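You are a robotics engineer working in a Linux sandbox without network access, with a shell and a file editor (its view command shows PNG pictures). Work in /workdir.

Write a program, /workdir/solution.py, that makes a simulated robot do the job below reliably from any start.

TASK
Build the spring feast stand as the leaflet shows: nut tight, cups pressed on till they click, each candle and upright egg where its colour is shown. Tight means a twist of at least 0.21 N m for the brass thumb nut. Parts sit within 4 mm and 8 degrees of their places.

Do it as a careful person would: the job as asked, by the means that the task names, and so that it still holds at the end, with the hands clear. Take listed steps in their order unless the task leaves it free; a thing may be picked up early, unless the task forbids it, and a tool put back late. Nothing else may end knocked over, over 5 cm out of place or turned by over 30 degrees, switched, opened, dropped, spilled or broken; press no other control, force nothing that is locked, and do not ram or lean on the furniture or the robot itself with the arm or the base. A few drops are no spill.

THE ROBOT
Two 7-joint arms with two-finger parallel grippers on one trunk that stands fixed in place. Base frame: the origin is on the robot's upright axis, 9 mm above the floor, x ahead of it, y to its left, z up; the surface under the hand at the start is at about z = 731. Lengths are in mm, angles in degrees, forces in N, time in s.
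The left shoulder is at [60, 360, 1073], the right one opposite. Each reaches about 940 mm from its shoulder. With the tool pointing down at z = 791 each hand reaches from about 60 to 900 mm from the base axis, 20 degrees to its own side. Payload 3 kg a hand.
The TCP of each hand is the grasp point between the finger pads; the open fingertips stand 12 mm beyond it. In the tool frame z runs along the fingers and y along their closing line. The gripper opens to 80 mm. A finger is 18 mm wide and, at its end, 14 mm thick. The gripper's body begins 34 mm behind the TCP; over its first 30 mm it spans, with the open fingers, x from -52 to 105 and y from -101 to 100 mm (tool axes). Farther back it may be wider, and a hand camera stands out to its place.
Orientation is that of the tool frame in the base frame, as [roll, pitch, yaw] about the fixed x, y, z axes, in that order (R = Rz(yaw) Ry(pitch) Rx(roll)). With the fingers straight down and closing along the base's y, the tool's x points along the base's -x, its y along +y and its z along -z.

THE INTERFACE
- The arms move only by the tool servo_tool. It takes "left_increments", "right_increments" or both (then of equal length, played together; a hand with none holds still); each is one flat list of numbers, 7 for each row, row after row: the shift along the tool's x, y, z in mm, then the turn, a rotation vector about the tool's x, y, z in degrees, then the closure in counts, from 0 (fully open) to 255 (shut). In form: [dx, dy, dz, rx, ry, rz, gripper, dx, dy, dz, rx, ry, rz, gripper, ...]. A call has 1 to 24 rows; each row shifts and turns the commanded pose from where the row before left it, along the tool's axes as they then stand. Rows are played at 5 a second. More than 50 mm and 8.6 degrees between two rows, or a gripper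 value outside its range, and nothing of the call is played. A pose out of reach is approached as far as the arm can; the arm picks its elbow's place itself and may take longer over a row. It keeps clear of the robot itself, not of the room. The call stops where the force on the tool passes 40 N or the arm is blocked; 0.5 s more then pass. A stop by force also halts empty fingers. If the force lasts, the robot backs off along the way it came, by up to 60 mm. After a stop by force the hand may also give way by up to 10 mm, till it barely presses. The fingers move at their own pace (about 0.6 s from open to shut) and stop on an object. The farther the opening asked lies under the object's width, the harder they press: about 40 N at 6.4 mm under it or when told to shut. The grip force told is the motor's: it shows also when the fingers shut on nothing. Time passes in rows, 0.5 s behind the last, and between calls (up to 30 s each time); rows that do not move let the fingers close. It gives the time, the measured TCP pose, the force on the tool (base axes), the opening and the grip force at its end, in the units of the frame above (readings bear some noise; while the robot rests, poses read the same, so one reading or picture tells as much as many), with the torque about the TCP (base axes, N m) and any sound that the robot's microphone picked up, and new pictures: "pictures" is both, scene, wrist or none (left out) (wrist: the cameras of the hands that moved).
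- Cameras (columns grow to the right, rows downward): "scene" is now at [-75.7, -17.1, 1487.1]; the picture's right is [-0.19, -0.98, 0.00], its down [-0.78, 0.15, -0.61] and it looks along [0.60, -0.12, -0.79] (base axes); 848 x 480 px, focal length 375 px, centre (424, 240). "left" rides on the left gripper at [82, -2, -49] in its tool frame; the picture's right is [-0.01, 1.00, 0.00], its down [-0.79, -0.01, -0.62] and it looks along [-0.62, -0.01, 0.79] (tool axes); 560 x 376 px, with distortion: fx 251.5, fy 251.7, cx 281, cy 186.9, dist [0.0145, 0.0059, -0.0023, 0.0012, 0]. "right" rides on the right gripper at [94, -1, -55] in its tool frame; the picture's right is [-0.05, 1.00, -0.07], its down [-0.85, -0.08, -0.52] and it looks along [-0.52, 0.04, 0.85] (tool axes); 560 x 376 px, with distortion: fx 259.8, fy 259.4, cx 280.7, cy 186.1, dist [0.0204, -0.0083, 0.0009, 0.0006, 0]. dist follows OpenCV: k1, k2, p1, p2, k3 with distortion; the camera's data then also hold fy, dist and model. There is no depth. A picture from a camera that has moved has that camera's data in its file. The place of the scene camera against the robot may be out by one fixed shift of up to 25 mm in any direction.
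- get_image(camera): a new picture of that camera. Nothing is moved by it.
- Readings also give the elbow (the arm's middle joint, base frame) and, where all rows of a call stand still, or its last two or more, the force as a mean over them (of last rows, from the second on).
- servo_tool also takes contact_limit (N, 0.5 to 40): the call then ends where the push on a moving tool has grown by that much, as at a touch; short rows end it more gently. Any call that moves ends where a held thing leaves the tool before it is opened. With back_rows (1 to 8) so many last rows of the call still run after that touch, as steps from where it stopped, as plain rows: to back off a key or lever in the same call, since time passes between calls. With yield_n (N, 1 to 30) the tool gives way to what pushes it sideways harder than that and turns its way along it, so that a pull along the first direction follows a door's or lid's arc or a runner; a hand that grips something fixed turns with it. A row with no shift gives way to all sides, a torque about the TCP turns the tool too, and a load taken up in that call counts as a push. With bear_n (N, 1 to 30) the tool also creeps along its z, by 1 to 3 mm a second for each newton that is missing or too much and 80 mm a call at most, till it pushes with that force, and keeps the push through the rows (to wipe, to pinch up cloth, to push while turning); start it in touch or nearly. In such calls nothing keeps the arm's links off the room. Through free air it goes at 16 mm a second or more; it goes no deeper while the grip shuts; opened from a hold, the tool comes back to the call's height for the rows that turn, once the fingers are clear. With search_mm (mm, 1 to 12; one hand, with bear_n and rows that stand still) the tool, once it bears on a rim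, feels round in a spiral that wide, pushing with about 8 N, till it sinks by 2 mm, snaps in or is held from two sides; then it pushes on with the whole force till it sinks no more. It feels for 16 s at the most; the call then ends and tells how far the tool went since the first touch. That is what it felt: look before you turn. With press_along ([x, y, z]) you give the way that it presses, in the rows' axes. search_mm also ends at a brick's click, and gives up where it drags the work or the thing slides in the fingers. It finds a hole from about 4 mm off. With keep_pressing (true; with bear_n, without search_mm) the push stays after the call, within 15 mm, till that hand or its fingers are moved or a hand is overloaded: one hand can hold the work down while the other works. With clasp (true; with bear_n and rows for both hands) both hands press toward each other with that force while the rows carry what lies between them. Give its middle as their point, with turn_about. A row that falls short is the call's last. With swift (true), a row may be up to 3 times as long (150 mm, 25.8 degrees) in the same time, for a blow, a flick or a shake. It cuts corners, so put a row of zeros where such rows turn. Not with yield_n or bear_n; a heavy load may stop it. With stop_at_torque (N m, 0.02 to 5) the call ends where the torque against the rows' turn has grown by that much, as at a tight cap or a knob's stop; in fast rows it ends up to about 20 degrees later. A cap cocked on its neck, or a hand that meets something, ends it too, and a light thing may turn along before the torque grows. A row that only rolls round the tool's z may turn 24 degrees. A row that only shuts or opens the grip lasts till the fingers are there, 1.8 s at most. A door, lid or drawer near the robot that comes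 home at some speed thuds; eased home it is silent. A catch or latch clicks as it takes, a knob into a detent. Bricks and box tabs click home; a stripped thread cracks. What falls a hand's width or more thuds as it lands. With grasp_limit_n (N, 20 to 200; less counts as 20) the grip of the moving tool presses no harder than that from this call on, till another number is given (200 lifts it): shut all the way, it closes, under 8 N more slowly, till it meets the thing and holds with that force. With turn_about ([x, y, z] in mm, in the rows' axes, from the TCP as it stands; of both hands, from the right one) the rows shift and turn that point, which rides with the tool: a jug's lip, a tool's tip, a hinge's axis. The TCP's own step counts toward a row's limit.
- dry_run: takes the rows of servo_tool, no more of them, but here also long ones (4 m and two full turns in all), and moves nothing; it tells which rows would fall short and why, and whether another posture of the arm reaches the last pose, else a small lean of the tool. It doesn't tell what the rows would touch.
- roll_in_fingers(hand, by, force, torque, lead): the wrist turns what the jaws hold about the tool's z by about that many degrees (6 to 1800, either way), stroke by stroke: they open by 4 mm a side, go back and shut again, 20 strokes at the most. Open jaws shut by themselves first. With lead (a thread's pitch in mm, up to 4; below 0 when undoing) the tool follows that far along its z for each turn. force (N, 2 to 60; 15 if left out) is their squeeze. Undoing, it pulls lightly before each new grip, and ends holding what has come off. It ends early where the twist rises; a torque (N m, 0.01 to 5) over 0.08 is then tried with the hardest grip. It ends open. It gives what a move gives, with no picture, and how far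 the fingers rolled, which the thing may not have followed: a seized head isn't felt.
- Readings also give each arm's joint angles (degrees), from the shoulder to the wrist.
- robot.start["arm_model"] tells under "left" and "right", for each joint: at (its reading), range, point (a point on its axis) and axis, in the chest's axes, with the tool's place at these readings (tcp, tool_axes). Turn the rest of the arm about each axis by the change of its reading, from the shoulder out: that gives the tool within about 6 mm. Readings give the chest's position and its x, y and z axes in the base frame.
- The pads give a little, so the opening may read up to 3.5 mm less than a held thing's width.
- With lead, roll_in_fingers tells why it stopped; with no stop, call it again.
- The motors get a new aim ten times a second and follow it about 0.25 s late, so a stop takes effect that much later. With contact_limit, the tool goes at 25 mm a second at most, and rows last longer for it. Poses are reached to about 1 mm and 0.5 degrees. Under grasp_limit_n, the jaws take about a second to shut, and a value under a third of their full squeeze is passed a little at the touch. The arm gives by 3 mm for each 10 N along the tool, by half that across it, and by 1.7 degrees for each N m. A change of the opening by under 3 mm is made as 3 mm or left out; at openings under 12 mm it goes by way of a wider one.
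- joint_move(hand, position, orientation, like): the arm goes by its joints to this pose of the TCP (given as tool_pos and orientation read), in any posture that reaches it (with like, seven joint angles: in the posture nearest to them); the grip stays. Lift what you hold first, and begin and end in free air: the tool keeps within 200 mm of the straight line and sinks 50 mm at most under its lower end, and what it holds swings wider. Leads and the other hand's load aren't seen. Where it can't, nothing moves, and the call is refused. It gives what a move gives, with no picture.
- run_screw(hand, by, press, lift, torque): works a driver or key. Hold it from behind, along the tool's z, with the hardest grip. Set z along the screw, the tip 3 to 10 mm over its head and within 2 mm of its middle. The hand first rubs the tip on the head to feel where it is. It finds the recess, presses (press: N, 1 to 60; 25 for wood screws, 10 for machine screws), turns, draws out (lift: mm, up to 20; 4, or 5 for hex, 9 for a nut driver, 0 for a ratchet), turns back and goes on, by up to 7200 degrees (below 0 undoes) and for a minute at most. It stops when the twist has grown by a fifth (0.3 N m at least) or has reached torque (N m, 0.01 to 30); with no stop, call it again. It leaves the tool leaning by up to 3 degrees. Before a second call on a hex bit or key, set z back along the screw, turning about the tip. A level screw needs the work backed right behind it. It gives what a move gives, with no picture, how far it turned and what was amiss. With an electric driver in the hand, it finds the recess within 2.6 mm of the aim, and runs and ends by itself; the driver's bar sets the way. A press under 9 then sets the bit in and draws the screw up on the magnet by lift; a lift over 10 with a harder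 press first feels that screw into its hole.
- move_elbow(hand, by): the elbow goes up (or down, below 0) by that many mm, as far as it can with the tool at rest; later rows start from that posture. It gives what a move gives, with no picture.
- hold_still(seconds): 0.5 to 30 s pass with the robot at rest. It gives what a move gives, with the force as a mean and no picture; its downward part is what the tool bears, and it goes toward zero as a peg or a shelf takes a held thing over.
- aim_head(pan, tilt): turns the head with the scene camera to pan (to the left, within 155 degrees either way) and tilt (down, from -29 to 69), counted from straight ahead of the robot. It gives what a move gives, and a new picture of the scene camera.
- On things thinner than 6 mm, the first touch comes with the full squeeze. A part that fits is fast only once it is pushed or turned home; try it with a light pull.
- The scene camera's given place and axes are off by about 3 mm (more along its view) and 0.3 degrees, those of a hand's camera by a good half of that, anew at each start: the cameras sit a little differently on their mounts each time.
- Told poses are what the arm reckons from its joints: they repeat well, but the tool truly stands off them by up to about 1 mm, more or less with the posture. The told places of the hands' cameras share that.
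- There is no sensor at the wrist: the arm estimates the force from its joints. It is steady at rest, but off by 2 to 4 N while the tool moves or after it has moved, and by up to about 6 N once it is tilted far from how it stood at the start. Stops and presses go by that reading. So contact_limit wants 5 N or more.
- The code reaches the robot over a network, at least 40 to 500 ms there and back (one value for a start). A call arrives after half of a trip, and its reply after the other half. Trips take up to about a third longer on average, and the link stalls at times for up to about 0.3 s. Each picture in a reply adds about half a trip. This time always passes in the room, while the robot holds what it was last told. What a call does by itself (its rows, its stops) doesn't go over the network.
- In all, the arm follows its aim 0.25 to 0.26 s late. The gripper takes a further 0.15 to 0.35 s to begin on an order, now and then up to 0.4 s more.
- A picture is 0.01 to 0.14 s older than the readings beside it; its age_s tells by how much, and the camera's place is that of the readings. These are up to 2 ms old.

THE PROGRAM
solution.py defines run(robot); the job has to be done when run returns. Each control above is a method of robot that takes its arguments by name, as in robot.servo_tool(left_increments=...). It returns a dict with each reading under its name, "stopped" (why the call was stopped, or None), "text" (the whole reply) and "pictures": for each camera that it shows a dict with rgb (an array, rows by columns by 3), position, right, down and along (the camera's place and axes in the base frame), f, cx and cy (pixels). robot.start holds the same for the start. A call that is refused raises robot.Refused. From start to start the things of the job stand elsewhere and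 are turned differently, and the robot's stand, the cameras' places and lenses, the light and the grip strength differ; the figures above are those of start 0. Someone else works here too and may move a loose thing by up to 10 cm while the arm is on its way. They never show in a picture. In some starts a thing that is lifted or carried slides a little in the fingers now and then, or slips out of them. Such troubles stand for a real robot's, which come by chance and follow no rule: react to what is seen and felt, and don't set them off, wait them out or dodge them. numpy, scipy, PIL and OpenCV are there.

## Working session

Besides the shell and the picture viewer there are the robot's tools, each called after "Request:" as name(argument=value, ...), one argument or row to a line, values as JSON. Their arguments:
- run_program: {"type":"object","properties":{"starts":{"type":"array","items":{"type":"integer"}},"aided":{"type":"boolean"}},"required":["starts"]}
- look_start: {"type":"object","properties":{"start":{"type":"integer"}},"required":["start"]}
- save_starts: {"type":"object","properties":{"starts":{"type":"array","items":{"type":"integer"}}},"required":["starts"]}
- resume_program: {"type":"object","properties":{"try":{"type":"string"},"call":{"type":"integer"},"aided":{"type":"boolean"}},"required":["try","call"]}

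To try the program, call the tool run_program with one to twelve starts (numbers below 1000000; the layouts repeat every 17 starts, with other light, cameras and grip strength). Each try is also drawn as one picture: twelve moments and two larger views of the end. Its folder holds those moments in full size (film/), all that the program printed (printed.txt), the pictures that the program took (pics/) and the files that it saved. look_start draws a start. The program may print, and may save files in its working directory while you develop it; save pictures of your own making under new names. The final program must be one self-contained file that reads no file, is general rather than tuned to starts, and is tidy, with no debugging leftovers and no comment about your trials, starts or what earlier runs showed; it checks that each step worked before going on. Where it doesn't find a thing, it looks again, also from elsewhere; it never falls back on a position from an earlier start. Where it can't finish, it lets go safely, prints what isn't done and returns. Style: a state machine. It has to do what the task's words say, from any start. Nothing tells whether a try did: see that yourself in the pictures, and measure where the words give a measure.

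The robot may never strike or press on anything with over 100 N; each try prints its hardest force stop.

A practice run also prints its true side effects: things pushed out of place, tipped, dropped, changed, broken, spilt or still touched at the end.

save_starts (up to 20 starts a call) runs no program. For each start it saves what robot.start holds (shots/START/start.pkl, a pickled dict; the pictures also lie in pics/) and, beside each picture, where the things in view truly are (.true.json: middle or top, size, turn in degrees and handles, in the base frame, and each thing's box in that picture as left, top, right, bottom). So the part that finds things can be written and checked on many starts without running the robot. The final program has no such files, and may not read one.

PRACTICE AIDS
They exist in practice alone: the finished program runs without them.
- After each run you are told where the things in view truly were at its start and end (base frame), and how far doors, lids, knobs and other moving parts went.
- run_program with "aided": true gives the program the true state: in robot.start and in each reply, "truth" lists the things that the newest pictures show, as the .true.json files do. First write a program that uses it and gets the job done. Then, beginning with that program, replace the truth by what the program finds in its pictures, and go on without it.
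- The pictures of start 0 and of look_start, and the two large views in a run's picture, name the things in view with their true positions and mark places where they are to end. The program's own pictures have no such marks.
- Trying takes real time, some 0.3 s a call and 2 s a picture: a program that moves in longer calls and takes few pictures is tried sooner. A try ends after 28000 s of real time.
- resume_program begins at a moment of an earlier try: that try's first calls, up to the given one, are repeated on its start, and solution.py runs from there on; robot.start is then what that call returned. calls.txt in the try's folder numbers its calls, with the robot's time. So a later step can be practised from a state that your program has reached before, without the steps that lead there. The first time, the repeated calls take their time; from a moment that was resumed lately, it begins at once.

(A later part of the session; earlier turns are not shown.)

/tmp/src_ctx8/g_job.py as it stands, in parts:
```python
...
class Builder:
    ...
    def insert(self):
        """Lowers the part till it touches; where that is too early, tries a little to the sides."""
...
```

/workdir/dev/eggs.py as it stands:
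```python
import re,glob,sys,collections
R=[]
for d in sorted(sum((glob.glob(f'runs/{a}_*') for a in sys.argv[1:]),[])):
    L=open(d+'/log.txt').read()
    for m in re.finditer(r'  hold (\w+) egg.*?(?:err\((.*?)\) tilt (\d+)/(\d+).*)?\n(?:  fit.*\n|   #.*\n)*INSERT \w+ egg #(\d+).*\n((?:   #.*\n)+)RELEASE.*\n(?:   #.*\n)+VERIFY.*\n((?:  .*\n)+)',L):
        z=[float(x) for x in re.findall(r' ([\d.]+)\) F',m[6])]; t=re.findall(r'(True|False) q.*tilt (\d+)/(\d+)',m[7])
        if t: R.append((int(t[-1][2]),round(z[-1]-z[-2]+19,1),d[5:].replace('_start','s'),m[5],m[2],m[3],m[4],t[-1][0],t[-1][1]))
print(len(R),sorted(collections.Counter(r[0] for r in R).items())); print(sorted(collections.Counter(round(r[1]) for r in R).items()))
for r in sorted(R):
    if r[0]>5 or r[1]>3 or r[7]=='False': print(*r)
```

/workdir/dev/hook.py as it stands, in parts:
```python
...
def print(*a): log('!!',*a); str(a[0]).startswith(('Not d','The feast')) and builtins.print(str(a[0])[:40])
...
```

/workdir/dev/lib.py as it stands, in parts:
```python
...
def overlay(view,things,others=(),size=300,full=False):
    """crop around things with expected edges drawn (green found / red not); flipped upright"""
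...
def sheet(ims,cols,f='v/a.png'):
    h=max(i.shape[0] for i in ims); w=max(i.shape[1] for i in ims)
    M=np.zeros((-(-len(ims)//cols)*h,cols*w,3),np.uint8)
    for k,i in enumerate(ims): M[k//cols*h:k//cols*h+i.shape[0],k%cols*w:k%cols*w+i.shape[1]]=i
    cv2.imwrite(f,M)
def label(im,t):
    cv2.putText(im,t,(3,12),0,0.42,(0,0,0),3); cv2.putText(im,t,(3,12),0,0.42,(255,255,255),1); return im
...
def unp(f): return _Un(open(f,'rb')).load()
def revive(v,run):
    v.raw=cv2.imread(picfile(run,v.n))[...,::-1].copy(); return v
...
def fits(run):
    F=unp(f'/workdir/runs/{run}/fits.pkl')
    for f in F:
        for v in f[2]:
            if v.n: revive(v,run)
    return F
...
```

```bash
cd /workdir && python3 dev/eggs.py 028 030 032 035; for r in 032_start50:128 028_start33:77; do d=${r%:*}; n=${r#*:}; echo == $d; awk -v n=$n '/^INSERT.*#'$n' /{f=1} f{print; c++} c>22{exit}' runs/$d/log.txt | cut -c1-200; done
```

```text
147 [(0, 60), (1, 51), (2, 14), (3, 8), (4, 4), (5, 1), (6, 1), (10, 3), (25, 1), (29, 1), (52, 1), (53, 1), (66, 1)]
[(-2, 2), (-1, 10), (0, 62), (1, 48), (2, 16), (3, 6), (4, 1), (5, 1), (6, 1)]
1 -0.3 032s51 45 0.6 -0.3 -0.0 43 43 False 10
1 3.4 032s60 87 1.3 -0.9 -3.4 0 0 True 5
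2 0.3 035s77 86 -0.0 -0.4 -0.3 0 1 False 8
3 4.7 035s54 122 0.2 -0.9 0.7 0 0 False 19
6 0.9 030s52 88 -0.4 -0.6 -0.6 0 0 True 4
10 0.7 032s51 66 -0.6 -0.2 -1.3 0 9 True 2
10 1.3 030s38 795 1.8 -1.3 0.1 25 35 False 9
10 1.8 035s77 107 -1.0 -0.6 -1.3 0 8 True 4
25 3.1 030s38 817 1.9 -1.8 1.4 25 38 False 22
29 6.1 035s54 143 -0.0 -0.5 -1.7 0 17 False 31
52 2.6 030s38 61 -0.6 -1.2 -4.1 50 51 False 52
53 2.9 032s50 128 -0.6 0.7 2.5 110 109 True 6
66 4.0 028s33 77 0.6 0.7 -0.5 90 90 True 4
== 032_start50
INSERT red egg #128 t456
   #129 r servo 17 (605.1 66.5 795.8) F(-0 0 2) M 0.13 w 36.3 j3 3 j7 -47 
   #130 r servo 4 contac=9.0 (604.8 65.5 779.2) F(-0 1 1) M 0.09 w 36.3 j3 2 j7 -47 
   #131 r servo 14 contac=6.5 (606.2 65.0 763.1) F(-1 -2 1) M 0.24 w 36.3 j3 2 j7 -47 {'stopped': 'stopped in row 9 (right hand): the force on the to'}
RELEASE red egg #131 t468
   #132 r servo 1 (604.7 65.9 763.1) F(-2 -1 1) M 0.22 w 46.2 j3 2 j7 -47 
   #133 r servo 6 (590.3 94.7 786.4) F(-1 1 2) M 0.04 w 46.2 j3 3 j7 -48 
VERIFY red egg #133 t471
   #134 pic
  fit10 r132 [134] d (0.1 0.5 0.0) rot (-0.0 -0.0 -0.2) sup 0.77 len 2353
  sight red egg fit11 True q0.46 off (-0.2 3.1 0.1) ideal (-0.2 3.1 0.1) tilt 5.8 err(-4.3 3.8 -0.1) tilt 6/53 dyaw -0
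CHOOSE red egg #134 t471
LOCATE blue egg #134 t471
   #135 r servo 24 (515.5 -131.6 889.6) F(-1 -1 -2) M 0.1 w 46.2 j3 2 j7 13 
   #136 r servo 9 (485.1 -221.7 860.5) F(0 -1 -0) M 0.13 w 46.2 j3 -11 j7 98 
   #137 pic
   #138 r servo 5 (539.6 -126.3 859.0) F(-2 1 -1) M 0.01 w 46.2 j3 -4 j7 95 
   #139 pic
PLAN blue egg #139 t484
  = blue egg (504.0 -170.1 763.7) tilt 0.0 q 0.79 err(0.0 -0.1 -0.3) tilt 0/0 dyaw -0 | ALIGN cost 10 lean 0 spin -1
PICK blue egg #139 t484
   #140 r servo 1 (539.6 -126.4 858.7) F(-2 1 -2) M 0.0 w 55.3 j3 -4 j7 95 
   #141 r servo 10 (504.5 -170.4 815.7) F(0 0 -1) M 0.14 w 55.3 j3 13 j7 31 
== 028_start33
INSERT red egg #77 t346
   #78 r servo 12 (605.3 67.6 795.9) F(3 -0 -2) M -0.22 w 36.4 j3 22 j7 -48 
   #79 r servo 4 contac=9.0 (605.0 66.0 781.2) F(5 -2 -2) M -0.02 w 36.4 j3 22 j7 -48 
   #80 r servo 15 contac=6.5 (606.0 65.5 766.2) F(3 -3 -2) M -0.04 w 36.4 j3 22 j7 -46 {'stopped': 'stopped in row 9 (right hand): the force on the to'}
RELEASE red egg #80 t357
   #81 r servo 1 (605.3 66.4 766.3) F(4 -3 -3) M -0.05 w 46.2 j3 22 j7 -46 
   #82 r servo 6 (584.7 82.0 797.5) F(2 -3 -2) M 0.01 w 46.2 j3 24 j7 -46 
VERIFY red egg #82 t361
   #83 pic
  fit7 r132 [83] d (0.2 -0.4 -0.0) rot (-0.0 0.0 0.1) sup 0.66 len 1583
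  sight red egg fit8 True q0.47 off (0.8 -0.7 0.1) ideal (0.8 -0.7 0.1) tilt 4.1 err(-4.4 4.7 0.4) tilt 4/66 dyaw 0
CHOOSE red egg #83 t362
LOCATE blue egg #83 t362
   #84 r servo 24 (516.8 -95.5 891.3) F(-0 -1 -2) M 0.12 w 46.2 j3 26 j7 8 
   #85 r servo 1 (516.3 -95.9 872.4) F(-0 -3 -3) M 0.2 w 46.2 j3 25 j7 9 
   #86 pic
   #87 r servo 5 (536.4 -211.9 881.1) F(2 -2 -3) M 0.07 w 46.2 j3 31 j7 -16 
   #88 pic
PLAN blue egg #88 t374
  = blue egg (504.6 -170.3 764.8) tilt 0.0 q 0.64 err(-0.4 -0.3 0.8) tilt 0/0 dyaw -0 | ALIGN cost 7 lean 0 spin 4
PICK blue egg #88 t375
   #89 r servo 1 (536.9 -210.3 880.1) F(2 -2 -2) M 0.11 w 55.3 j3 30 j7 -15 
   #90 r servo 9 (504.0 -169.6 816.6) F(0 -2 -1) M 0.08 w 55.3 j3 11 j7 26 
```

```bash
cd /workdir && cat src/b_shapes.py | sed -n 1,244p
```

```text
# ---------------------------------------------------------------- shapes


class Solid:
    """A convex body of one colour."""

    def __init__(self, vertices, colour):
        self.vertices, self.colour = np.asarray(vertices, float), colour
        self.centre = (self.vertices.min(0) + self.vertices.max(0)) / 2
        self.radius = norm(self.vertices - self.centre, axis=1).max()

    @cached_property
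    def hull(self):
        return ConvexHull(self.vertices)

    @cached_property
    def planes(self):
        return np.unique(self.hull.equations.round(4), axis=0)

    def entry(self, eye, rays, margin=0.0):
        """How far along each ray from the eye the body begins (inf where it is missed)."""
        depth = np.full(len(rays), np.inf)
        way = self.centre - eye
        near = way @ way - np.maximum(rays @ way, 0) ** 2 < (self.radius + margin) ** 2
        if near.any():
            slope = rays[near] @ self.planes[:, :3].T + 1e-12
            t = (margin - self.planes[:, 3] - self.planes[:, :3] @ eye) / slope
            first, last = np.where(slope < 0, t, 0).max(1), np.where(slope > 0, t, np.inf).min(1)
            depth[near] = np.where(first < last, first, np.inf)
        return depth

    def surface(self, spacing):
        """Points all over the body's faces."""
        points = []
        for face in self.vertices[self.hull.simplices]:
            sides = norm(np.roll(face, 1, 0) - np.roll(face, -1, 0), axis=1)
            a, b, c = np.roll(face, -sides.argmin(), 0)
            u, v = (np.linspace(0, 1, math.ceil(s / spacing) + 1) for s in (sides.max(), sides.min()))
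            points.append((a + u[:, None, None] * (b + v[:, None] * (c - b) - a)).reshape(-1, 3))
        return thin(np.vstack(points), spacing / 2)


def thin(points, cell):
    return points[np.unique(np.round(points / cell), axis=0, return_index=True)[1]]


@dataclass
class Mark:
    """A closed edge drawn on a surface; it has the colour on its left, seen against facing."""
    points: np.ndarray
    facing: np.ndarray
    colour: str


def circle(radius, z, n=32, at=ORIGIN):
    a = np.arange(n) * 2 * np.pi / n
    radius *= 1 + (np.pi / n) ** 2 / 4
    return np.column_stack([radius * np.cos(a), radius * np.sin(a), np.full(n, float(z))]) + at


def rectangle(x0, x1, y0, y1, z):
    return vec([x0, y0, z], [x1, y0, z], [x1, y1, z], [x0, y1, z])


def lathe(profile, colour, n=32, at=ORIGIN):
    return Solid(np.vstack([circle(r, z, n, at) for r, z in profile]), colour)


def wall(profile, colour, n, at=ORIGIN):
    """A ring with this cross-section, as n convex segments."""
    rings = np.array([circle(r, z, n, at) for r, z in profile])
    return [Solid(np.vstack([rings[:, i - 1], rings[:, i]]), colour) for i in range(n)]


def block(x0, x1, y0, y1, z0, z1, colour):
    return Solid(np.vstack([rectangle(x0, x1, y0, y1, z) for z in (z0, z1)]), colour)


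def prism(outline, thickness, colour):
    return Solid([(x, side * thickness / 2, z) for x, z in outline for side in (-1, 1)], colour)


def patch(points, colour, facing=Z):
    points = points if facing[2] > 0 else points[::-1]
    return Mark(points, np.tile(facing, (len(points), 1)), colour)


def band(lower, upper, colour):
    rings = circle(*lower), circle(*upper)[::-1]
    return [Mark(ring, unit(flat(ring)), colour) for ring in rings]


class Shape:
    """A thing's model: outline solids as it is seen, bulk solids as it takes up room."""

    def __init__(self, outline, marks=(), bulk=None, spacing=3.0):
        self.outline, self.marks, self.bulk, self.spacing = outline, marks, bulk or outline, spacing
        self.vertices = np.vstack([s.vertices for s in self.bulk])
        self.centre = (self.vertices.min(0) + self.vertices.max(0)) / 2
        self.radius = norm(self.vertices - self.centre, axis=1).max()

    def scaled(self, scale):
        outline, bulk = ([Solid(s.vertices * scale, s.colour) for s in solids]
                         for solids in (self.outline, self.bulk))
        marks = [Mark(m.points * scale, m.facing, m.colour) for m in self.marks]
        return Shape(outline, marks, bulk, self.spacing)

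    @cached_property
    def cloud(self):
        return np.vstack([s.surface(self.spacing) for s in self.bulk])

    @cached_property
    def core(self):
        """A few points spread through the coloured parts, a little under their surface."""
        points = np.vstack([s.centre + 0.75 * (s.surface(self.spacing) - s.centre)
                            for s in self.outline if s.colour != "white"])
        return points[np.random.default_rng(0).permutation(len(points))[:60]]

    @cached_property
    def colours(self):
        return sorted({s.colour for s in self.outline} - {"white"})

    @cached_property
    def pale_parts(self):
        return [Shape([s]) for s in self.outline if s.colour == "white"]

    def contains(self, points, margin=0.0):
        return np.any([(points @ s.planes[:, :3].T + s.planes[:, 3]).max(-1) < margin for s in self.bulk], axis=0)


# Nominal sizes; the whole set shares one scale, which is measured on the stand.
TRAY_RADIUS, TRAY_RIM, TRAY_FLOOR = 124.1, 14.4, 4.0
RING_CIRCLE, RING_TOP, EGG_SEAT = 84.7, 16.4, 5.3
STAR_CIRCLE = 90.0
FLANGE_TOP, ROD_TOP, ROD_RADIUS = 82.4, 129.6, 3.8
HUB_HALF, HUB_HEIGHT, SOCKET_CIRCLE = 25.5, 20.0, 17.1
ARM_THICKNESS, ARM_TOP, TENON_LENGTH, ARM_REACH, DISC_TOP, PEG_TOP = 5.0, 9.0, 18.0, 76.2, 12.4, 18.3
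DISH_HEIGHT, DISH_FLOOR, DISH_RADIUS = 27.7, 14.8, 46.2
NUT_HEIGHT, NUT_BOSS, NUT_RADIUS = 13.4, 3.6, 14.0
CUP_HEIGHT, CUP_FLOOR, CUP_RADIUS = 29.9, 10.0, 9.8
POT_HEIGHT, POT_RADIUS = 86.8, 26.2
CANDLE_HEIGHT, CANDLE_RADIUS = 84.0, 9.8
EGG_HEIGHT, EGG_RADIUS, EGG_WAIST = 51.7, 19.2, 23.0
QUARTERS = [turn(Z, 90 * k) for k in range(4)]
RING_PLACES = [turn(Z, 45 + 90 * k) @ (RING_CIRCLE * X) for k in range(4)]
COLOURS = ("red", "green", "blue", "yellow")


def post_shape():
    return Shape([lathe([(12.5, 73), (16.7, 78.3), (16.7, FLANGE_TOP)], "brass"),
                  block(-5.9, 5.9, -5.9, 5.9, FLANGE_TOP, 99, "brass"),
                  lathe([(ROD_RADIUS, 99), (ROD_RADIUS, ROD_TOP)], "brass", 16)])


def stand_shape():
    """The stand's x axis points from the white star through the post."""
    post = post_shape().outline
    stem = [lathe([(31, TRAY_FLOOR), (10, 19)], "brass", 16), lathe([(10, 19), (16, 43), (9, 73)], "brass", 16)]
    tray = [lathe([(121, 0), (TRAY_RADIUS, TRAY_RIM - 1), (TRAY_RADIUS, TRAY_RIM)], "copper", 96)]
    bulk = [lathe([(121, 0), (121, TRAY_FLOOR)], "copper")] + post + stem
    bulk += wall([(117, TRAY_FLOOR), (121, 0), (TRAY_RADIUS, TRAY_RIM), (121, TRAY_RIM)], "copper", 32)
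    marks = [patch(circle(10.5, TRAY_FLOOR, 16, -STAR_CIRCLE * X), "white")]
    for at in RING_PLACES:
        bulk += wall([(11, TRAY_FLOOR), (14, TRAY_FLOOR), (20.2, RING_TOP), (17.7, RING_TOP)], "brass", 10, at)
        marks += [patch(circle(20.2, RING_TOP, 32, at), "light"), patch(circle(17.7, RING_TOP, 32, at), "dark")]
    return Shape(tray + post, marks, bulk, 5.0)


def egg_shape(colour):
    profile = [(4.8, 0.2), (9.2, 2.8), (13.05, 6.4), (16, 11), (17.85, 16.4), (18.5, 22.2), (18.05, 28.4),
               (16.8, 34.3), (14.75, 39.7), (12.05, 44.3), (8.85, 47.9), (5.3, 50.5), (1.7, EGG_HEIGHT)]
    return Shape([lathe(profile, colour, 24)], band((19.6, 24.2), (19.2, 28.2), "light"))


def hub_shape():
    holes = [rectangle(-6.4, 6.4, -6.4, 6.4, 0)]
    holes += [rectangle(SOCKET_CIRCLE - 4.2, SOCKET_CIRCLE + 4.2, -2.9, 2.9, 0) @ R.T for R in QUARTERS]
    marks = [patch(hole + HUB_HEIGHT * Z, "dark") for hole in holes] + [patch(hole, "dark", -Z) for hole in holes]
    return Shape([block(-HUB_HALF, HUB_HALF, -HUB_HALF, HUB_HALF, 0, HUB_HEIGHT, "walnut")], marks)


def arm_shape():
    """The origin is where the tenon leaves the hub; x runs out to the peg."""
    upper = [(-4.05, ARM_TOP), (15.8, ARM_TOP), (35.2, -3.55), (54.9, -3.55), (69.3, 5.1), (80.3, 5.1)]
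    lower = [(-4.05, 0), (15.6, 0), (35.2, -12.5), (55, -12.5), (69.8, -3.5), (80.3, -3.5)]
    bar = [prism(upper[i:i + 2] + lower[i:i + 2], ARM_THICKNESS, "brass") for i in range(5)]
    tenon = [(side * x, z) for x, z in ((4.05, 0), (4.05, 2.5 - TENON_LENGTH), (2.75, -TENON_LENGTH)) for side in (-1, 1)]
    at = ARM_REACH * X
    head = [lathe([(4, 3.7), (8.7, 9.1), (8.7, DISC_TOP)], "brass", 24, at),
            lathe([(3.1, DISC_TOP), (3.1, PEG_TOP - 2), (1.8, PEG_TOP)], "brass", 12, at)]
    return Shape(bar + [prism(tenon, ARM_THICKNESS, "brass")] + head)


def dish_shape():
    boss = lathe([(11, 0), (11, 12)], "copper", 16)
    bulk = [boss, lathe([(43, 11), (43, DISH_FLOOR - 0.5)], "copper")]
    bulk += wall([(40.5, DISH_FLOOR), (43, 11), (DISH_RADIUS, DISH_HEIGHT), (43.2, DISH_HEIGHT)], "copper", 20)
    marks = [patch(circle(4.1, DISH_FLOOR, 16), "dark"), patch(circle(43.2, DISH_HEIGHT, 48), "dark")]
    return Shape([boss, lathe([(43, 11), (DISH_RADIUS, DISH_HEIGHT)], "copper", 48)], marks, bulk)


def nut_shape():
    marks = [patch(circle(4.25, NUT_HEIGHT, 16), "dark"), patch(circle(4.25, 0, 16), "dark", -Z)]
    return Shape([lathe([(NUT_RADIUS, NUT_BOSS), (NUT_RADIUS, NUT_HEIGHT)], "brass"),
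                  lathe([(8, 0), (8, NUT_BOSS)], "brass", 16)], marks)


def cup_shape():
    return Shape([lathe([(CUP_RADIUS, 0), (CUP_RADIUS, CUP_HEIGHT)], "brass"),
                  lathe([(CUP_RADIUS, 7.5), (18.55, 10), (18.55, 11.4)], "brass")],
                 [patch(circle(7.5, CUP_HEIGHT), "dark")])


def pot_shape():
    ribbon = (POT_RADIUS, 51.9), (POT_RADIUS, 63.3)
    return Shape([lathe([(25.5, 0), (27.8, 18), (27.5, 36.5)], "white"), lathe([(25.8, 36.5), ribbon[0]], "green"),
                  lathe(ribbon, "red"), lathe([ribbon[1], (26.6, POT_HEIGHT)], "green")], band(*ribbon, "red"))


def candle_shape(colour):
    return Shape([lathe([(4.7, 0), (5.9, 1.5), (5.9, 21.9)], colour, 24),
                  lathe([(5.9, 21.9), (CANDLE_RADIUS, 25.9), (CANDLE_RADIUS, 76.5), (1.5, CANDLE_HEIGHT)], colour, 24)])


BUILDERS = {"stand": stand_shape, "post": post_shape, "egg": egg_shape, "hub": hub_shape, "arm": arm_shape,
            "dish": dish_shape, "nut": nut_shape, "cup": cup_shape, "pot": pot_shape, "candle": candle_shape}


@lru_cache(maxsize=None)
def shape_of(kind, colour=None, scale=1.0):
    return (BUILDERS[kind](colour) if colour else BUILDERS[kind]()).scaled(scale)


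@lru_cache(maxsize=None)
def fingers_shape(opening):
    """The palm and both fingers in the tool's frame."""
    solids = [block(-21, 21, -102, 102, -45, -33, "finger")]
    for side in (-1, 1):
        for section, half in (([(0, 12), (14, 12), (14, -6.5), (0, -6.5)], 9),
                              ([(8, -6.5), (14, -6.5), (26, -27), (26, -36), (8, -36)], 10.5)):
            solids.append(Solid([(x, side * (opening / 2 + y), z) for y, z in section for x in (-half, half)], "finger"))
    return Shape(solids)
```

```bash
cd /workdir && python3 dev/track.py 032s50 'red wooden' | tail -12; python3 dev/track.py 028s33 'red wooden' | tail -6; grep -n 'sight red egg' runs/032_start50/log.txt | cut -c1-200;  python3 dev/track.py 032s51 'wooden' | tail -12; python3 dev/track.py 035s77 'wooden' | tail -12; cat dev/track.py
```

```text
fit 11 pic 134 egg (611.0, 60.0, 762.0, 139.0, 53) (prev seen at None )
fit 59 pic 569 nut (611.0, 60.0, 762.0, 137.0, 53) (prev seen at 360 )
fit 64 pic 598 cup (607.0, 59.0, 762.0, 137.0, 53) (prev seen at 569 )
fit 8 pic 83 egg (611.0, 60.0, 762.0, -146.0, 66) (prev seen at None )
195:  sight red egg fit11 True q0.46 off (-0.2 3.1 0.1) ideal (-0.2 3.1 0.1) tilt 5.8 err(-4.3 3.8 -0.1) tilt 6/53 dyaw -0
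1179:  sight red egg fit105 False q0.58 off (4.0 6.5 3.9) ideal (4.0 6.5 3.9) tilt 27.0 err(0.8 -0.8 1.1) tilt 27/53 dyaw -0
1192:  sight red egg fit115 True q0.21 off (-0.0 -0.4 0.0) ideal (-0.0 -0.4 0.0) tilt 1.0 err(-3.5 2.5 -0.1) tilt 1/53 dyaw 0
1198:  sight red egg fit117 True q0.33 off (3.0 1.5 -1.7) ideal (3.0 1.5 -1.7) tilt 8.2 err(-3.4 4.0 -2.1) tilt 8/53 dyaw 0
fit 129 pic 751 candle (495.0, -77.0, 763.0, 105.0, 0) (prev seen at 751 )
fit 129 pic 751 candle (375.0, -76.0, 763.0, 96.0, 0) (prev seen at 751 )
fit 129 pic 751 candle (374.0, -196.0, 763.0, 64.0, 0) (prev seen at 751 )
fit 129 pic 751 candle (494.0, -197.0, 763.0, -79.0, 0) (prev seen at 751 )
fit 130 pic 751 candle (495.0, -77.0, 763.0, 105.0, 0) (prev seen at 751 )
fit 130 pic 751 candle (375.0, -76.0, 763.0, 96.0, 0) (prev seen at 751 )
fit 130 pic 751 candle (374.0, -196.0, 763.0, 64.0, 0) (prev seen at 751 )
fit 130 pic 751 candle (494.0, -197.0, 763.0, -79.0, 0) (prev seen at 751 )
fit 131 pic 751 candle (495.0, -77.0, 763.0, 105.0, 0) (prev seen at 751 )
fit 131 pic 751 candle (375.0, -76.0, 763.0, 96.0, 0) (prev seen at 751 )
fit 131 pic 751 candle (374.0, -196.0, 763.0, 64.0, 0) (prev seen at 751 )
fit 131 pic 751 candle (494.0, -197.0, 763.0, -79.0, 0) (prev seen at 751 )
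fit 129 pic 807 candle (592.0, -84.0, 770.0, -64.0, 0) (prev seen at 807 )
fit 129 pic 807 candle (480.0, -95.0, 770.0, 140.0, 2) (prev seen at 807 )
fit 129 pic 807 candle (491.0, -207.0, 770.0, 147.0, 0) (prev seen at 807 )
fit 129 pic 807 candle (603.0, -196.0, 770.0, -157.0, 0) (prev seen at 807 )
fit 130 pic 807 candle (592.0, -84.0, 770.0, -64.0, 0) (prev seen at 807 )
fit 130 pic 807 candle (480.0, -95.0, 770.0, 140.0, 2) (prev seen at 807 )
fit 130 pic 807 candle (491.0, -207.0, 770.0, 147.0, 0) (prev seen at 807 )
fit 130 pic 807 candle (603.0, -196.0, 770.0, -157.0, 0) (prev seen at 807 )
fit 131 pic 807 candle (592.0, -84.0, 770.0, -64.0, 0) (prev seen at 807 )
fit 131 pic 807 candle (480.0, -95.0, 770.0, 140.0, 2) (prev seen at 807 )
fit 131 pic 807 candle (491.0, -207.0, 770.0, 147.0, 0) (prev seen at 807 )
fit 131 pic 807 candle (603.0, -196.0, 770.0, -157.0, 0) (prev seen at 807 )
"""python3 dev/track.py 035s54 'red wooden' : true pose of a thing at each sight"""
import sys; sys.path.insert(0,'/workdir/dev')
from lib import *
F=unp('/workdir/runs/%s/fits.pkl'%sys.argv[1].replace('s','_start')); last=None
for k,f in enumerate(F):
    for x in f[5].get('truth') or ():
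        if sys.argv[2] in x['name']:
            now=(*x['centre'],x['yaw'],x['tilt'])
            if last is None or max(abs(a-b) for a,b in zip(now,last))>1.5: print('fit',k,'pic',f[2][0].n,f[5]['kind'],now,'(prev seen at',globals().get('pn'),')'); last=now
            pn=f[2][0].n
```

```bash
cd /workdir && cat src/c_vision.py
```

```text
# ---------------------------------------------------------------- vision

# Soft limits of each colour: hue and saturation, each as (out, in, in, out).
PALETTE = {
    "brass": ((24, 30, 58, 68), (0.3, 0.42, 2, 3)),
    "yellow": ((29, 35, 56, 66), (0.62, 0.78, 2, 3)),
    "red": ((-30, -18, 11, 16), (0.45, 0.6, 2, 3)),
    "green": ((68, 85, 160, 180), (0.28, 0.42, 2, 3)),
    "blue": ((190, 205, 245, 265), (0.3, 0.45, 2, 3)),
    "copper": ((5, 11, 27, 32), (0.4, 0.52, 2, 3)),
    "walnut": ((-15, -2, 26, 33), (0.1, 0.2, 0.5, 0.62)),
    "wood": ((18, 26, 50, 60), (0.12, 0.22, 0.5, 0.62)),
    "white": ((-99, -98, 398, 399), (-2, -1, 0.18, 0.33)),
}
COPPER_HUE = 21.0
TINTS = {"brass": (170, 120, 45), "yellow": (170, 130, 15), "red": (150, 30, 25), "green": (35, 120, 45),
         "blue": (30, 60, 150), "copper": (170, 80, 50)}
GAMMA, SHADE = 1.6, 0.7


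def sample(image, uv):
    """The image's values at these pixel positions, of any shape."""
    shape = uv.shape[:-1]
    uv = np.nan_to_num(uv.reshape(-1, 2)).clip(-9, 9999).astype(np.float32)
    count = len(uv)
    grid = np.pad(uv, ((0, 256 - count % 256), (0, 0))).reshape(-1, 256, 2)
    values = cv2.remap(image, grid, None, cv2.INTER_LINEAR, borderMode=cv2.BORDER_REPLICATE)
    return values.reshape((-1,) + image.shape[2:])[:count].reshape(shape + image.shape[2:])


def camera_pose(picture):
    u, _, vt = np.linalg.svd(np.column_stack([picture["right"], picture["down"], picture["along"]]))
    return Pose(picture["position"], u @ vt)


@dataclass
class Tone:
    """A camera's colour correction: channel gains, and the hue in which it shows the tray."""
    gain: tuple = (1.0, 1.0, 1.0)
    copper_hue: float = COPPER_HUE


class View:
    """A picture with its camera. in_front holds the (shape, pose) of the fingers and of their load."""

    def __init__(self, picture, pose, tone=Tone(), in_front=()):
        self.raw, self.pose, self.tone, self.in_front = np.asarray(picture["rgb"]), pose, tone, list(in_front)
        self.focal = vec(picture["f"], picture.get("fy", picture["f"]))
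        self.middle = vec(picture["cx"], picture["cy"]) - 0.5
        self.distortion = np.asarray(picture.get("dist", np.zeros(5)), float)
        self.size = vec(*self.raw.shape[1::-1])
        self.maps = {}

    @cached_property
    def rgb(self):
        return cv2.GaussianBlur(self.raw * np.float32(self.tone.gain), (0, 0), 0.7)

    @cached_property
    def hsv(self):
        hue, saturation, value = cv2.split(cv2.cvtColor(self.rgb, cv2.COLOR_RGB2HSV))
        hue = np.interp(hue, (0, self.tone.copper_hue, 45, 300, 300.1, 360), (0, COPPER_HUE, 45, 300, -60, 0))
        return np.float32(hue), saturation, value

    @cached_property
    def darkness(self):
        value = self.hsv[2] + 10
        return 1 - value / cv2.morphologyEx(value, cv2.MORPH_CLOSE, np.ones((11, 11)))

    @cached_property
    def covered(self):
        return self.silhouette(self.in_front)

    def likeness(self, colour):
        """For each pixel, from 0 to 1, how well it matches the colour."""
        if colour not in self.maps:
            hue, saturation, value = self.hsv
            match = ramp(value, 10, 22)
            if colour == "walnut":  # its colour gets deeper in the shade
                match, saturation = match * ramp(value, 145, 120), saturation * (1 - 0.25 * ramp(value, 70, 50))
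            if colour == "brass":  # it has the hue of the boards, and has to stand out from them
                behind = cv2.morphologyEx(cv2.blur(saturation, (3, 3))[::3, ::3], cv2.MORPH_OPEN,
                                          cv2.getStructuringElement(cv2.MORPH_ELLIPSE, (11, 11)))
                behind = cv2.resize(cv2.dilate(behind, np.ones((5, 5))), saturation.shape[::-1])
                saturation = saturation - 0.5 * np.minimum(behind, 0.42)
            for channel, (a, b, c, d) in zip((hue, saturation), PALETTE[colour]):
                match = match * ramp(channel, a, b) * ramp(channel, d, c)
            self.maps[colour] = np.float32(match)
        return self.maps[colour]

    def project(self, points):
        q = self.pose.local(points)
        depth = np.maximum(q[..., 2], 1.0)
        x, y = q[..., 0] / depth, q[..., 1] / depth
        k1, k2, p1, p2, k3 = self.distortion
        r2 = np.minimum(x * x + y * y, 3.0)
        radial = 1 + r2 * (k1 + r2 * (k2 + r2 * k3))
        skew = 2 * (p1 * y.clip(-2, 2) + p2 * x.clip(-2, 2))
        return np.stack([x * (radial + skew) + p2 * r2, y * (radial + skew) + p1 * r2], -1) * self.focal + self.middle

    def rays(self, uv):
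        uv = np.asarray(uv, float)
        plain = cv2.undistortPoints(((uv - self.middle) / self.focal).reshape(-1, 1, 2), np.eye(3), self.distortion)
        rays = unit(np.column_stack([plain[:, 0], np.ones(len(plain))])) @ self.pose.R.T
        return rays.reshape(uv.shape[:-1] + (3,))

    def on_level(self, uv, z):
        rays = self.rays(uv)
        return self.pose.p + rays * ((z - self.pose.p[2]) / np.minimum(rays[..., 2], -0.01))[..., None]

    def inside(self, uv, border=4):
        return np.all((uv > border) & (uv < self.size - 1 - border), axis=-1)

    def zoom(self, point):
        """Pixels to a millimetre at this point."""
        return self.focal[0] / max(norm(point - self.pose.p), 1.0)

    def sees(self, points, others=(), margin=1.0):
        """Which points are in the picture with none of the other things before them."""
        seen = self.inside(self.project(points))
        way = points - self.pose.p
        for _, depth in self.entries(unit(way), [*others, *self.in_front], margin):
            seen &= depth > norm(way, axis=1) - 2 * margin
        return seen

    def entries(self, rays, things, margin):
        """Each solid of these things near the rays, with where the rays enter it."""
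        for shape, pose in things:
            eye, local = pose.local(self.pose.p), rays @ pose.R
            way = shape.centre - eye
            if len(rays) and way @ way - max((local @ way).max(), 0) ** 2 < (shape.radius + margin) ** 2:
                for solid in shape.bulk:
                    yield solid, solid.entry(eye, local, margin)

    def silhouette(self, things, colours=None):
        """A mask of these things, or of their parts that have one of these colours."""
        mask = np.zeros(self.raw.shape[:2], np.uint8)
        for shape, pose in things:
            for solid in shape.bulk:
                if colours is None or solid.colour in colours:
                    points = pose(solid.vertices)
                    points = points[self.pose.local(points)[:, 2] > 10]
                    if len(points) > 2:
                        corners = (self.project(points).clip(-4000, 4000) * 8).astype(np.int32)
                        cv2.fillConvexPoly(mask, cv2.convexHull(corners), 1, shift=3)
        return mask

    def blobs(self, colour, skip):
        """Patches of the colour outside the mask, each as an array of its pixels."""
        mask = np.uint8((self.likeness(colour) > 0.5) & (cv2.dilate(skip, np.ones((7, 7))) == 0))
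        _, labels, stats, _ = cv2.connectedComponentsWithStats(mask)
        return [np.argwhere(labels[y:y + h, x:x + w] == i)[:, ::-1] + (x, y)
                for i, (x, y, w, h, area) in enumerate(stats) if i and area >= 25]


def measure_tone(views):
    """The correction that turns the table, which fills most of these views, a middle grey."""
    spots = np.mgrid[300:800:6.0, -450:450:6.0, 735:736].reshape(3, -1).T
    rgb = np.vstack([sample(view.rgb, view.project(spots[view.sees(spots)])) for view in views]) + 1
    grey = np.ones(3, np.float32)
    for spread in (0.35, 0.15, 0.08):
        plain = np.ptp(rgb / grey, axis=1) < spread * np.max(rgb / grey, axis=1)
        grey = np.median(rgb[plain], axis=0) if plain.any() else grey
    hue, saturation, _ = cv2.cvtColor(rgb[None] / grey, cv2.COLOR_RGB2HSV)[0].T
    return Tone(150 / grey, np.median([COPPER_HUE, *hue[(saturation > 0.55) & (hue > 8) & (hue < 34)]]))


def consensus(views, colour, points, others=()):
    """How well each point matches the colour, or a dark spot, as a mean over the views that see it."""
    seen = np.array([view.sees(points, others) for view in views])
    match = np.array([sample(view.darkness if colour == "dark" else view.likeness(colour), view.project(points))
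                      for view in views])
    return (seen * match).sum(0) / np.maximum(seen.sum(0), 1)


def along_loop(view, loop, spacing):
    """Evenly spread picture points on a closed line: segment index, point and right-hand normal."""
    uv = view.project(loop)
    steps = np.roll(uv, -1, 0) - uv
    lengths = np.minimum(norm(steps, axis=1), 2000) + 1e-9
    ends = np.cumsum(lengths)
    at = np.arange(spacing / 2, ends[-1], spacing)
    index = np.searchsorted(ends, at)
    share = 1 - (ends[index] - at) / lengths[index]
    points = loop[index] + share[:, None] * (np.roll(loop, -1, 0) - loop)[index]
    return index, points, unit(steps[index])[:, ::-1] * (-1, 1)


def edge_spacing(view, shape, pose):
    return np.clip(view.zoom(pose(shape.centre)) * shape.radius / 25, 1.5, 4.0)


def expected_edges(view, shape, pose, others):
    """The visible edge points of a posed shape, their outward picture normals and inner colours."""
    spacing, found = edge_spacing(view, shape, pose), []
    for number, solid in enumerate(shape.outline):
        vertices = pose(solid.vertices)
        hull = cv2.convexHull(view.project(vertices).astype(np.float32), clockwise=True, returnPoints=False)
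        found.append((*along_loop(view, vertices[hull[:, 0]], spacing)[1:], solid.colour, number))
    for mark in shape.marks:
        index, points, normals = along_loop(view, pose(mark.points), spacing)
        front = np.sum(mark.facing[index] @ pose.R.T * unit(view.pose.p - points), axis=1) > 0.25
        found.append((points[front], normals[front], mark.colour, -1))
    points, normals = (np.vstack([f[k] for f in found]) for k in (0, 1))
    colours, owner = (np.repeat([f[k] for f in found], [len(f[0]) for f in found]) for k in (2, 3))
    uv = view.project(points)
    keep = view.inside(uv)
    points, normals, colours, owner, uv = (a[keep] for a in (points, normals, colours, owner, uv))
    if not len(points):
        return points, normals, colours
    on_outline = owner >= 0
    rays, distance = view.rays(uv + 1.5 * normals * on_outline[:, None]), norm(points - view.pose.p, axis=1)
    keep = np.ones(len(points), bool)
    for number, solid in enumerate(shape.outline):
        depth = solid.entry(pose.local(view.pose.p), rays @ pose.R)
        keep &= ~(on_outline & (owner != number) & np.isfinite(depth) & (colours == solid.colour))
    for things, margin in (([(shape, pose)], -0.3), ([*others, *view.in_front], 1.2)):
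        for solid, depth in view.entries(rays, things, margin):
            keep &= (depth > distance - 1.5) & ~(on_outline & np.isfinite(depth) & (colours == solid.colour))
    return points[keep], normals[keep], colours[keep]


def find_edges(view, uv, normals, colours, reach):
    """Along each normal: how far off the likeliest real edge lies (pixels), and how clear it is."""
    offsets = np.arange(-math.ceil(reach) - 2, math.ceil(reach) + 2.1, 0.5)
    lines = uv[:, None] + offsets[:, None] * normals[:, None]
    profile = sample(view.rgb, lines)
    profile = (profile / (profile.mean((1, 2))[:, None, None] + 15)) ** GAMMA / GAMMA
    change = profile[:, 5:-3] - profile[:, 3:-5]
    fitting = np.zeros(change.shape[:2])
    for colour in set(colours):
        rows = colours == colour
        if colour in ("dark", "light"):
            fitting[rows] = 0.7 * (change[rows].sum(2) * (1 if colour == "dark" else -1) > 0)
        else:
            like = sample(view.likeness(colour), lines[rows])
            inner, outer = like[:, 1:-7], like[:, 8:]
            fitting[rows] = (0.15 + 0.85 * inner) * (1 - (0.3 if colour == "white" else 0.85) * outer)
        if colour in TINTS:  # mere shading of the thing's own colour counts for less
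            tint = unit(vec(*TINTS[colour]) ** GAMMA)
            change[rows] -= SHADE * (change[rows] @ tint)[..., None] * tint
    strength = norm(change, axis=2)
    peak = (strength[:, 1:-1] >= strength[:, :-2]) & (strength[:, 1:-1] > strength[:, 2:])
    clarity = (fitting * strength / (strength + 0.05) * ramp(strength, 0.015, 0.04))[:, 1:-1] * peak
    offsets = offsets[5:-5]
    best = np.argmax(clarity * np.exp(-(offsets / reach) ** 2), axis=1)
    rows = np.arange(len(uv))
    before, at, after = (strength[rows, best + k] for k in range(3))
    fraction = np.clip((after - before) / np.maximum(4 * at - 2 * before - 2 * after, 1e-9), -0.5, 0.5)
    return offsets[best] + fraction / 2, np.minimum(clarity[rows, best] * 2.5, 1)


@dataclass
class Fit:
    pose: Pose
    support: float  # the share of the expected edges that was found in place
    length: float  # of the expected edges, in pixels
    scale: float = 1.0


def fit_shape(shape, pose, views, others=(), slack=(10, 10, 10, 20, 20, 20), reaches=(8, 5, 3, 2),
              frame=None, stretch=1e-4, riders=()):
    """Moves the shape, and the riders with it, until their edges lie on those in the views.

    slack is the expected error of the given pose along and about the axes of frame
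    (by default the base's axes at the shape's middle), stretch that of its size.
    """
    frame = frame or Pose(pose(shape.centre))
    prior = np.diag(1 / vec(*slack[:3], *np.radians(slack[3:]), stretch, 0.1) ** 2)
    total, pivot, nominal = np.zeros(8), frame.p, shape
    riders = [(rider, pose.inverse @ place) for rider, place in riders]
    for reach in reaches:
        rows, length = [], 0.0
        bodies = [(shape, pose), *((rider, pose @ offset) for rider, offset in riders)]
        for view, body in itertools.product(views, bodies):
            points, normals, colours = expected_edges(view, *body, [*others, *(b for b in bodies if b is not body)])
            if len(points):
                length += len(points) * edge_spacing(view, *body)
                uv = view.project(points)
                slope = np.column_stack([np.sum((view.project(points + 0.1 * axis) - uv) * normals, 1) / 0.1
                                         for axis in frame.R.T])
                lever = (points - pivot) @ frame.R
                rows.append(np.column_stack([slope, np.cross(lever, slope), np.sum(lever * slope, 1), np.ones(len(uv)),
                                             *find_edges(view, uv, normals, colours, reach)]))
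        if not rows:
            return Fit(pose, 0.0, 0)
        rows = np.vstack(rows)
        jacobian, offset, clarity = rows[:, :8], rows[:, 8], rows[:, 9]
        step = np.zeros(8)
        for width in (reach, reach / 2, reach / 3, reach / 4):
            weight = clarity / (1 + ((offset - jacobian @ step) / width) ** 2) ** 2
            step = np.linalg.solve(jacobian.T * weight @ jacobian + prior, jacobian.T * weight @ offset - prior @ total)
        total[:7] += step[:7]
        pose = pose.turned(turn(frame.R @ np.degrees(step[3:6])), pivot)
        pose = pose.shifted(frame.R @ step[:3] + step[6] * (pose.p - pivot))
        pivot = pivot + frame.R @ step[:3]
        if stretch > 1e-3:
            shape = nominal.scaled(1 + total[6])
    in_place = ramp(np.abs(offset - jacobian @ step), 1.4, 0.7) * ramp(clarity, 0.1, 0.5)
    return Fit(pose, float(in_place.mean()), length, 1 + total[6])
```

```bash
cd /workdir && cat dev/sf.py; cat > dev/t13.py <<'E'
import sys; sys.path.insert(0,'/workdir/dev')
from lib import *
ims=[]
for run,ks in (('032_start50',[11,105,115,117]),('028_start33',[8])):
    F=unp(f'/workdir/runs/{run}/fits.pkl')
    for k in ks:
        f=F[k]
        for v in f[2]:
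            revive(v,run)
            ims.append(label(overlay(v,[(f[0],f[1])],f[3],size=250),f'{run[-2:]} fit{k} #{v.n}'))
sheet(ims,5)
E
python3 dev/t13.py
```

```text
# usage: sf.py run size fitnumbers...
exec(open('/workdir/dev/lib.py').read())
run=sys.argv[1]; F=fits(run); size=int(sys.argv[2]); ims=[]
for k in map(int,sys.argv[3:]):
    s,p,vs,o,a,kw,f=F[k]
    for v in vs: ims.append(label(overlay(v,[(s,f.pose)],o,size),f'fit{k} #{v.n} {f.support:.2f}'))
sheet(ims,min(len(ims),1200//size))
```

View /workdir/v/a.png

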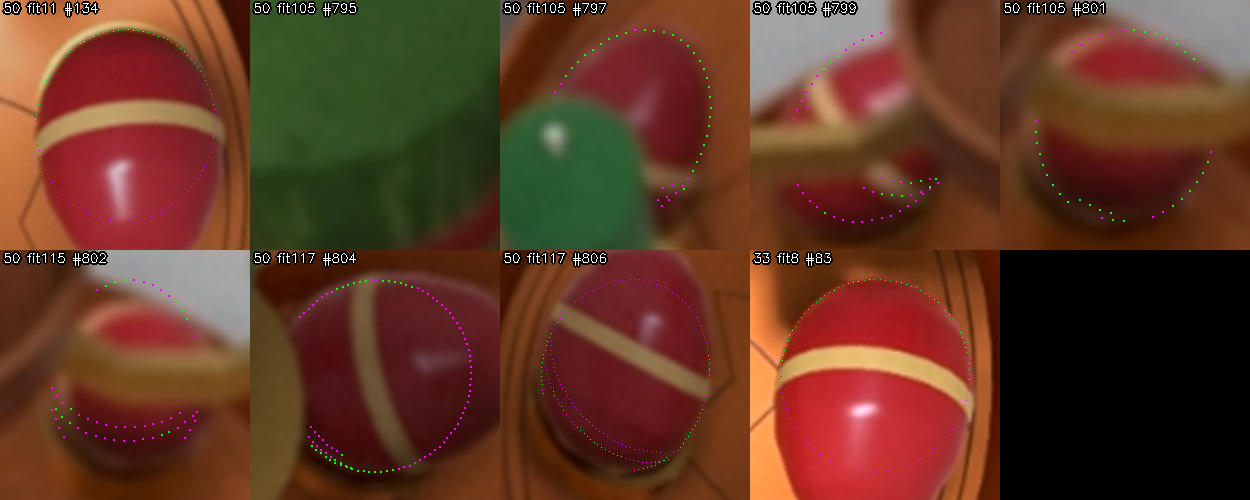

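```bash
cd /workdir && cat src/a_geometry.py | sed -n 1,109p; cat > dev/t14.py <<'E'
"""collect all egg sightings w/ truth into one pickle-free list; evaluate estimator"""
import sys; sys.path.insert(0,'/workdir/dev')
from lib import *
def cases(runs):
    for d in sorted(sum((glob.glob(f'/workdir/runs/{a}_*') for a in runs),[])):
        run=os.path.basename(d)
        if not os.path.exists(d+'/fits.pkl'): continue
        F=unp(d+'/fits.pkl')
        for k,f in enumerate(F):
            kw=f[5]
            if kw.get('kind')=='egg' and kw.get('truth') and 'place' in kw:
                m=[x for x in kw['truth'] if 'egg' in x['name'] and kw['colour'] in x['name']]
                if m: yield run,k,f,m[0]
if __name__=='__main__':
    import collections
    C=collections.Counter((len(f[2]),min(x['tilt']//5*5,30)) for run,k,f,x in cases(sys.argv[1:]))
    print(sorted(C.items()))
E
python3 dev/t14.py 022 028 030 031 032 035
```

```text
"""Builds the spring feast stand that the leaflet shows.

Every part has a geometric model, which is fitted to pictures from the hand cameras.
Grasps and paths are planned against the fitted scene, and a state machine takes the
leaflet's steps in order, checking each by sight and touch. Units: mm, degrees, N.
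"""
import itertools
import math
from contextlib import suppress
from dataclasses import dataclass, replace
from enum import Enum, auto
from functools import cached_property, lru_cache

import cv2
import numpy as np
from scipy.optimize import least_squares, minimize
from scipy.spatial import ConvexHull, cKDTree
from scipy.spatial.transform import Rotation

# ---------------------------------------------------------------- geometry

X, Y, Z = np.eye(3)
ORIGIN = np.zeros(3)
norm = np.linalg.norm


def vec(*values):
    return np.array(values, float)


def unit(v):
    return v / np.maximum(norm(v, axis=-1, keepdims=True), 1e-12)


def turn(axis, degrees=1.0):
    """The rotation matrix of the rotation vector axis * degrees."""
    return cv2.Rodrigues(np.radians(np.asarray(axis, float) * degrees))[0]


def turn_vector(R):
    return Rotation.from_matrix(R).as_rotvec(degrees=True)


def angle(a, b):
    return math.degrees(math.acos(np.clip(unit(a) @ unit(b), -1, 1)))


def swing(a, b):
    """The shortest rotation vector that takes direction a to direction b."""
    return unit(np.cross(a, b) + 1e-9 * X) * angle(a, b)


def heading(v):
    return math.degrees(math.atan2(v[1], v[0]))


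def wrap(degrees, period=360):
    return (degrees + period / 2) % period - period / 2


def flat(v):
    return v * vec(1, 1, 0)


def ramp(x, zero, one):
    return np.clip((x - zero) / (one - zero), 0, 1)


class Pose:
    """A rigid transform. Calling it maps points; @ chains two of them."""

    def __init__(self, p=ORIGIN, R=np.eye(3)):
        self.p, self.R = np.array(p, float), np.array(R, float)

    def __call__(self, points):
        return np.asarray(points, float) @ self.R.T + self.p

    def __matmul__(self, other):
        return Pose(self(other.p), self.R @ other.R)

    @property
    def inverse(self):
        return Pose(-self.p @ self.R, self.R.T)

    @property
    def tilt(self):
        return angle(self.R[:, 2], Z)

    @property
    def yaw(self):
        return heading(self.R[:, 0])

    def local(self, points):
        return (points - self.p) @ self.R

    def shifted(self, by):
        return Pose(self.p + by, self.R)

    def turned(self, R, about):
        return Pose(about + R @ (self.p - about), R @ self.R)


def level(p, yaw=0.0):
    return Pose(p, turn(Z, yaw))


DOWN = np.diag([-1.0, 1.0, -1.0])


[((1, 0), 174), ((1, 5), 2), ((1, 10), 3), ((1, 25), 8), ((1, 30), 8), ((2, 0), 22), ((2, 10), 3), ((2, 25), 8), ((2, 30), 3), ((4, 0), 107), ((4, 25), 1), ((4, 30), 2)]
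```

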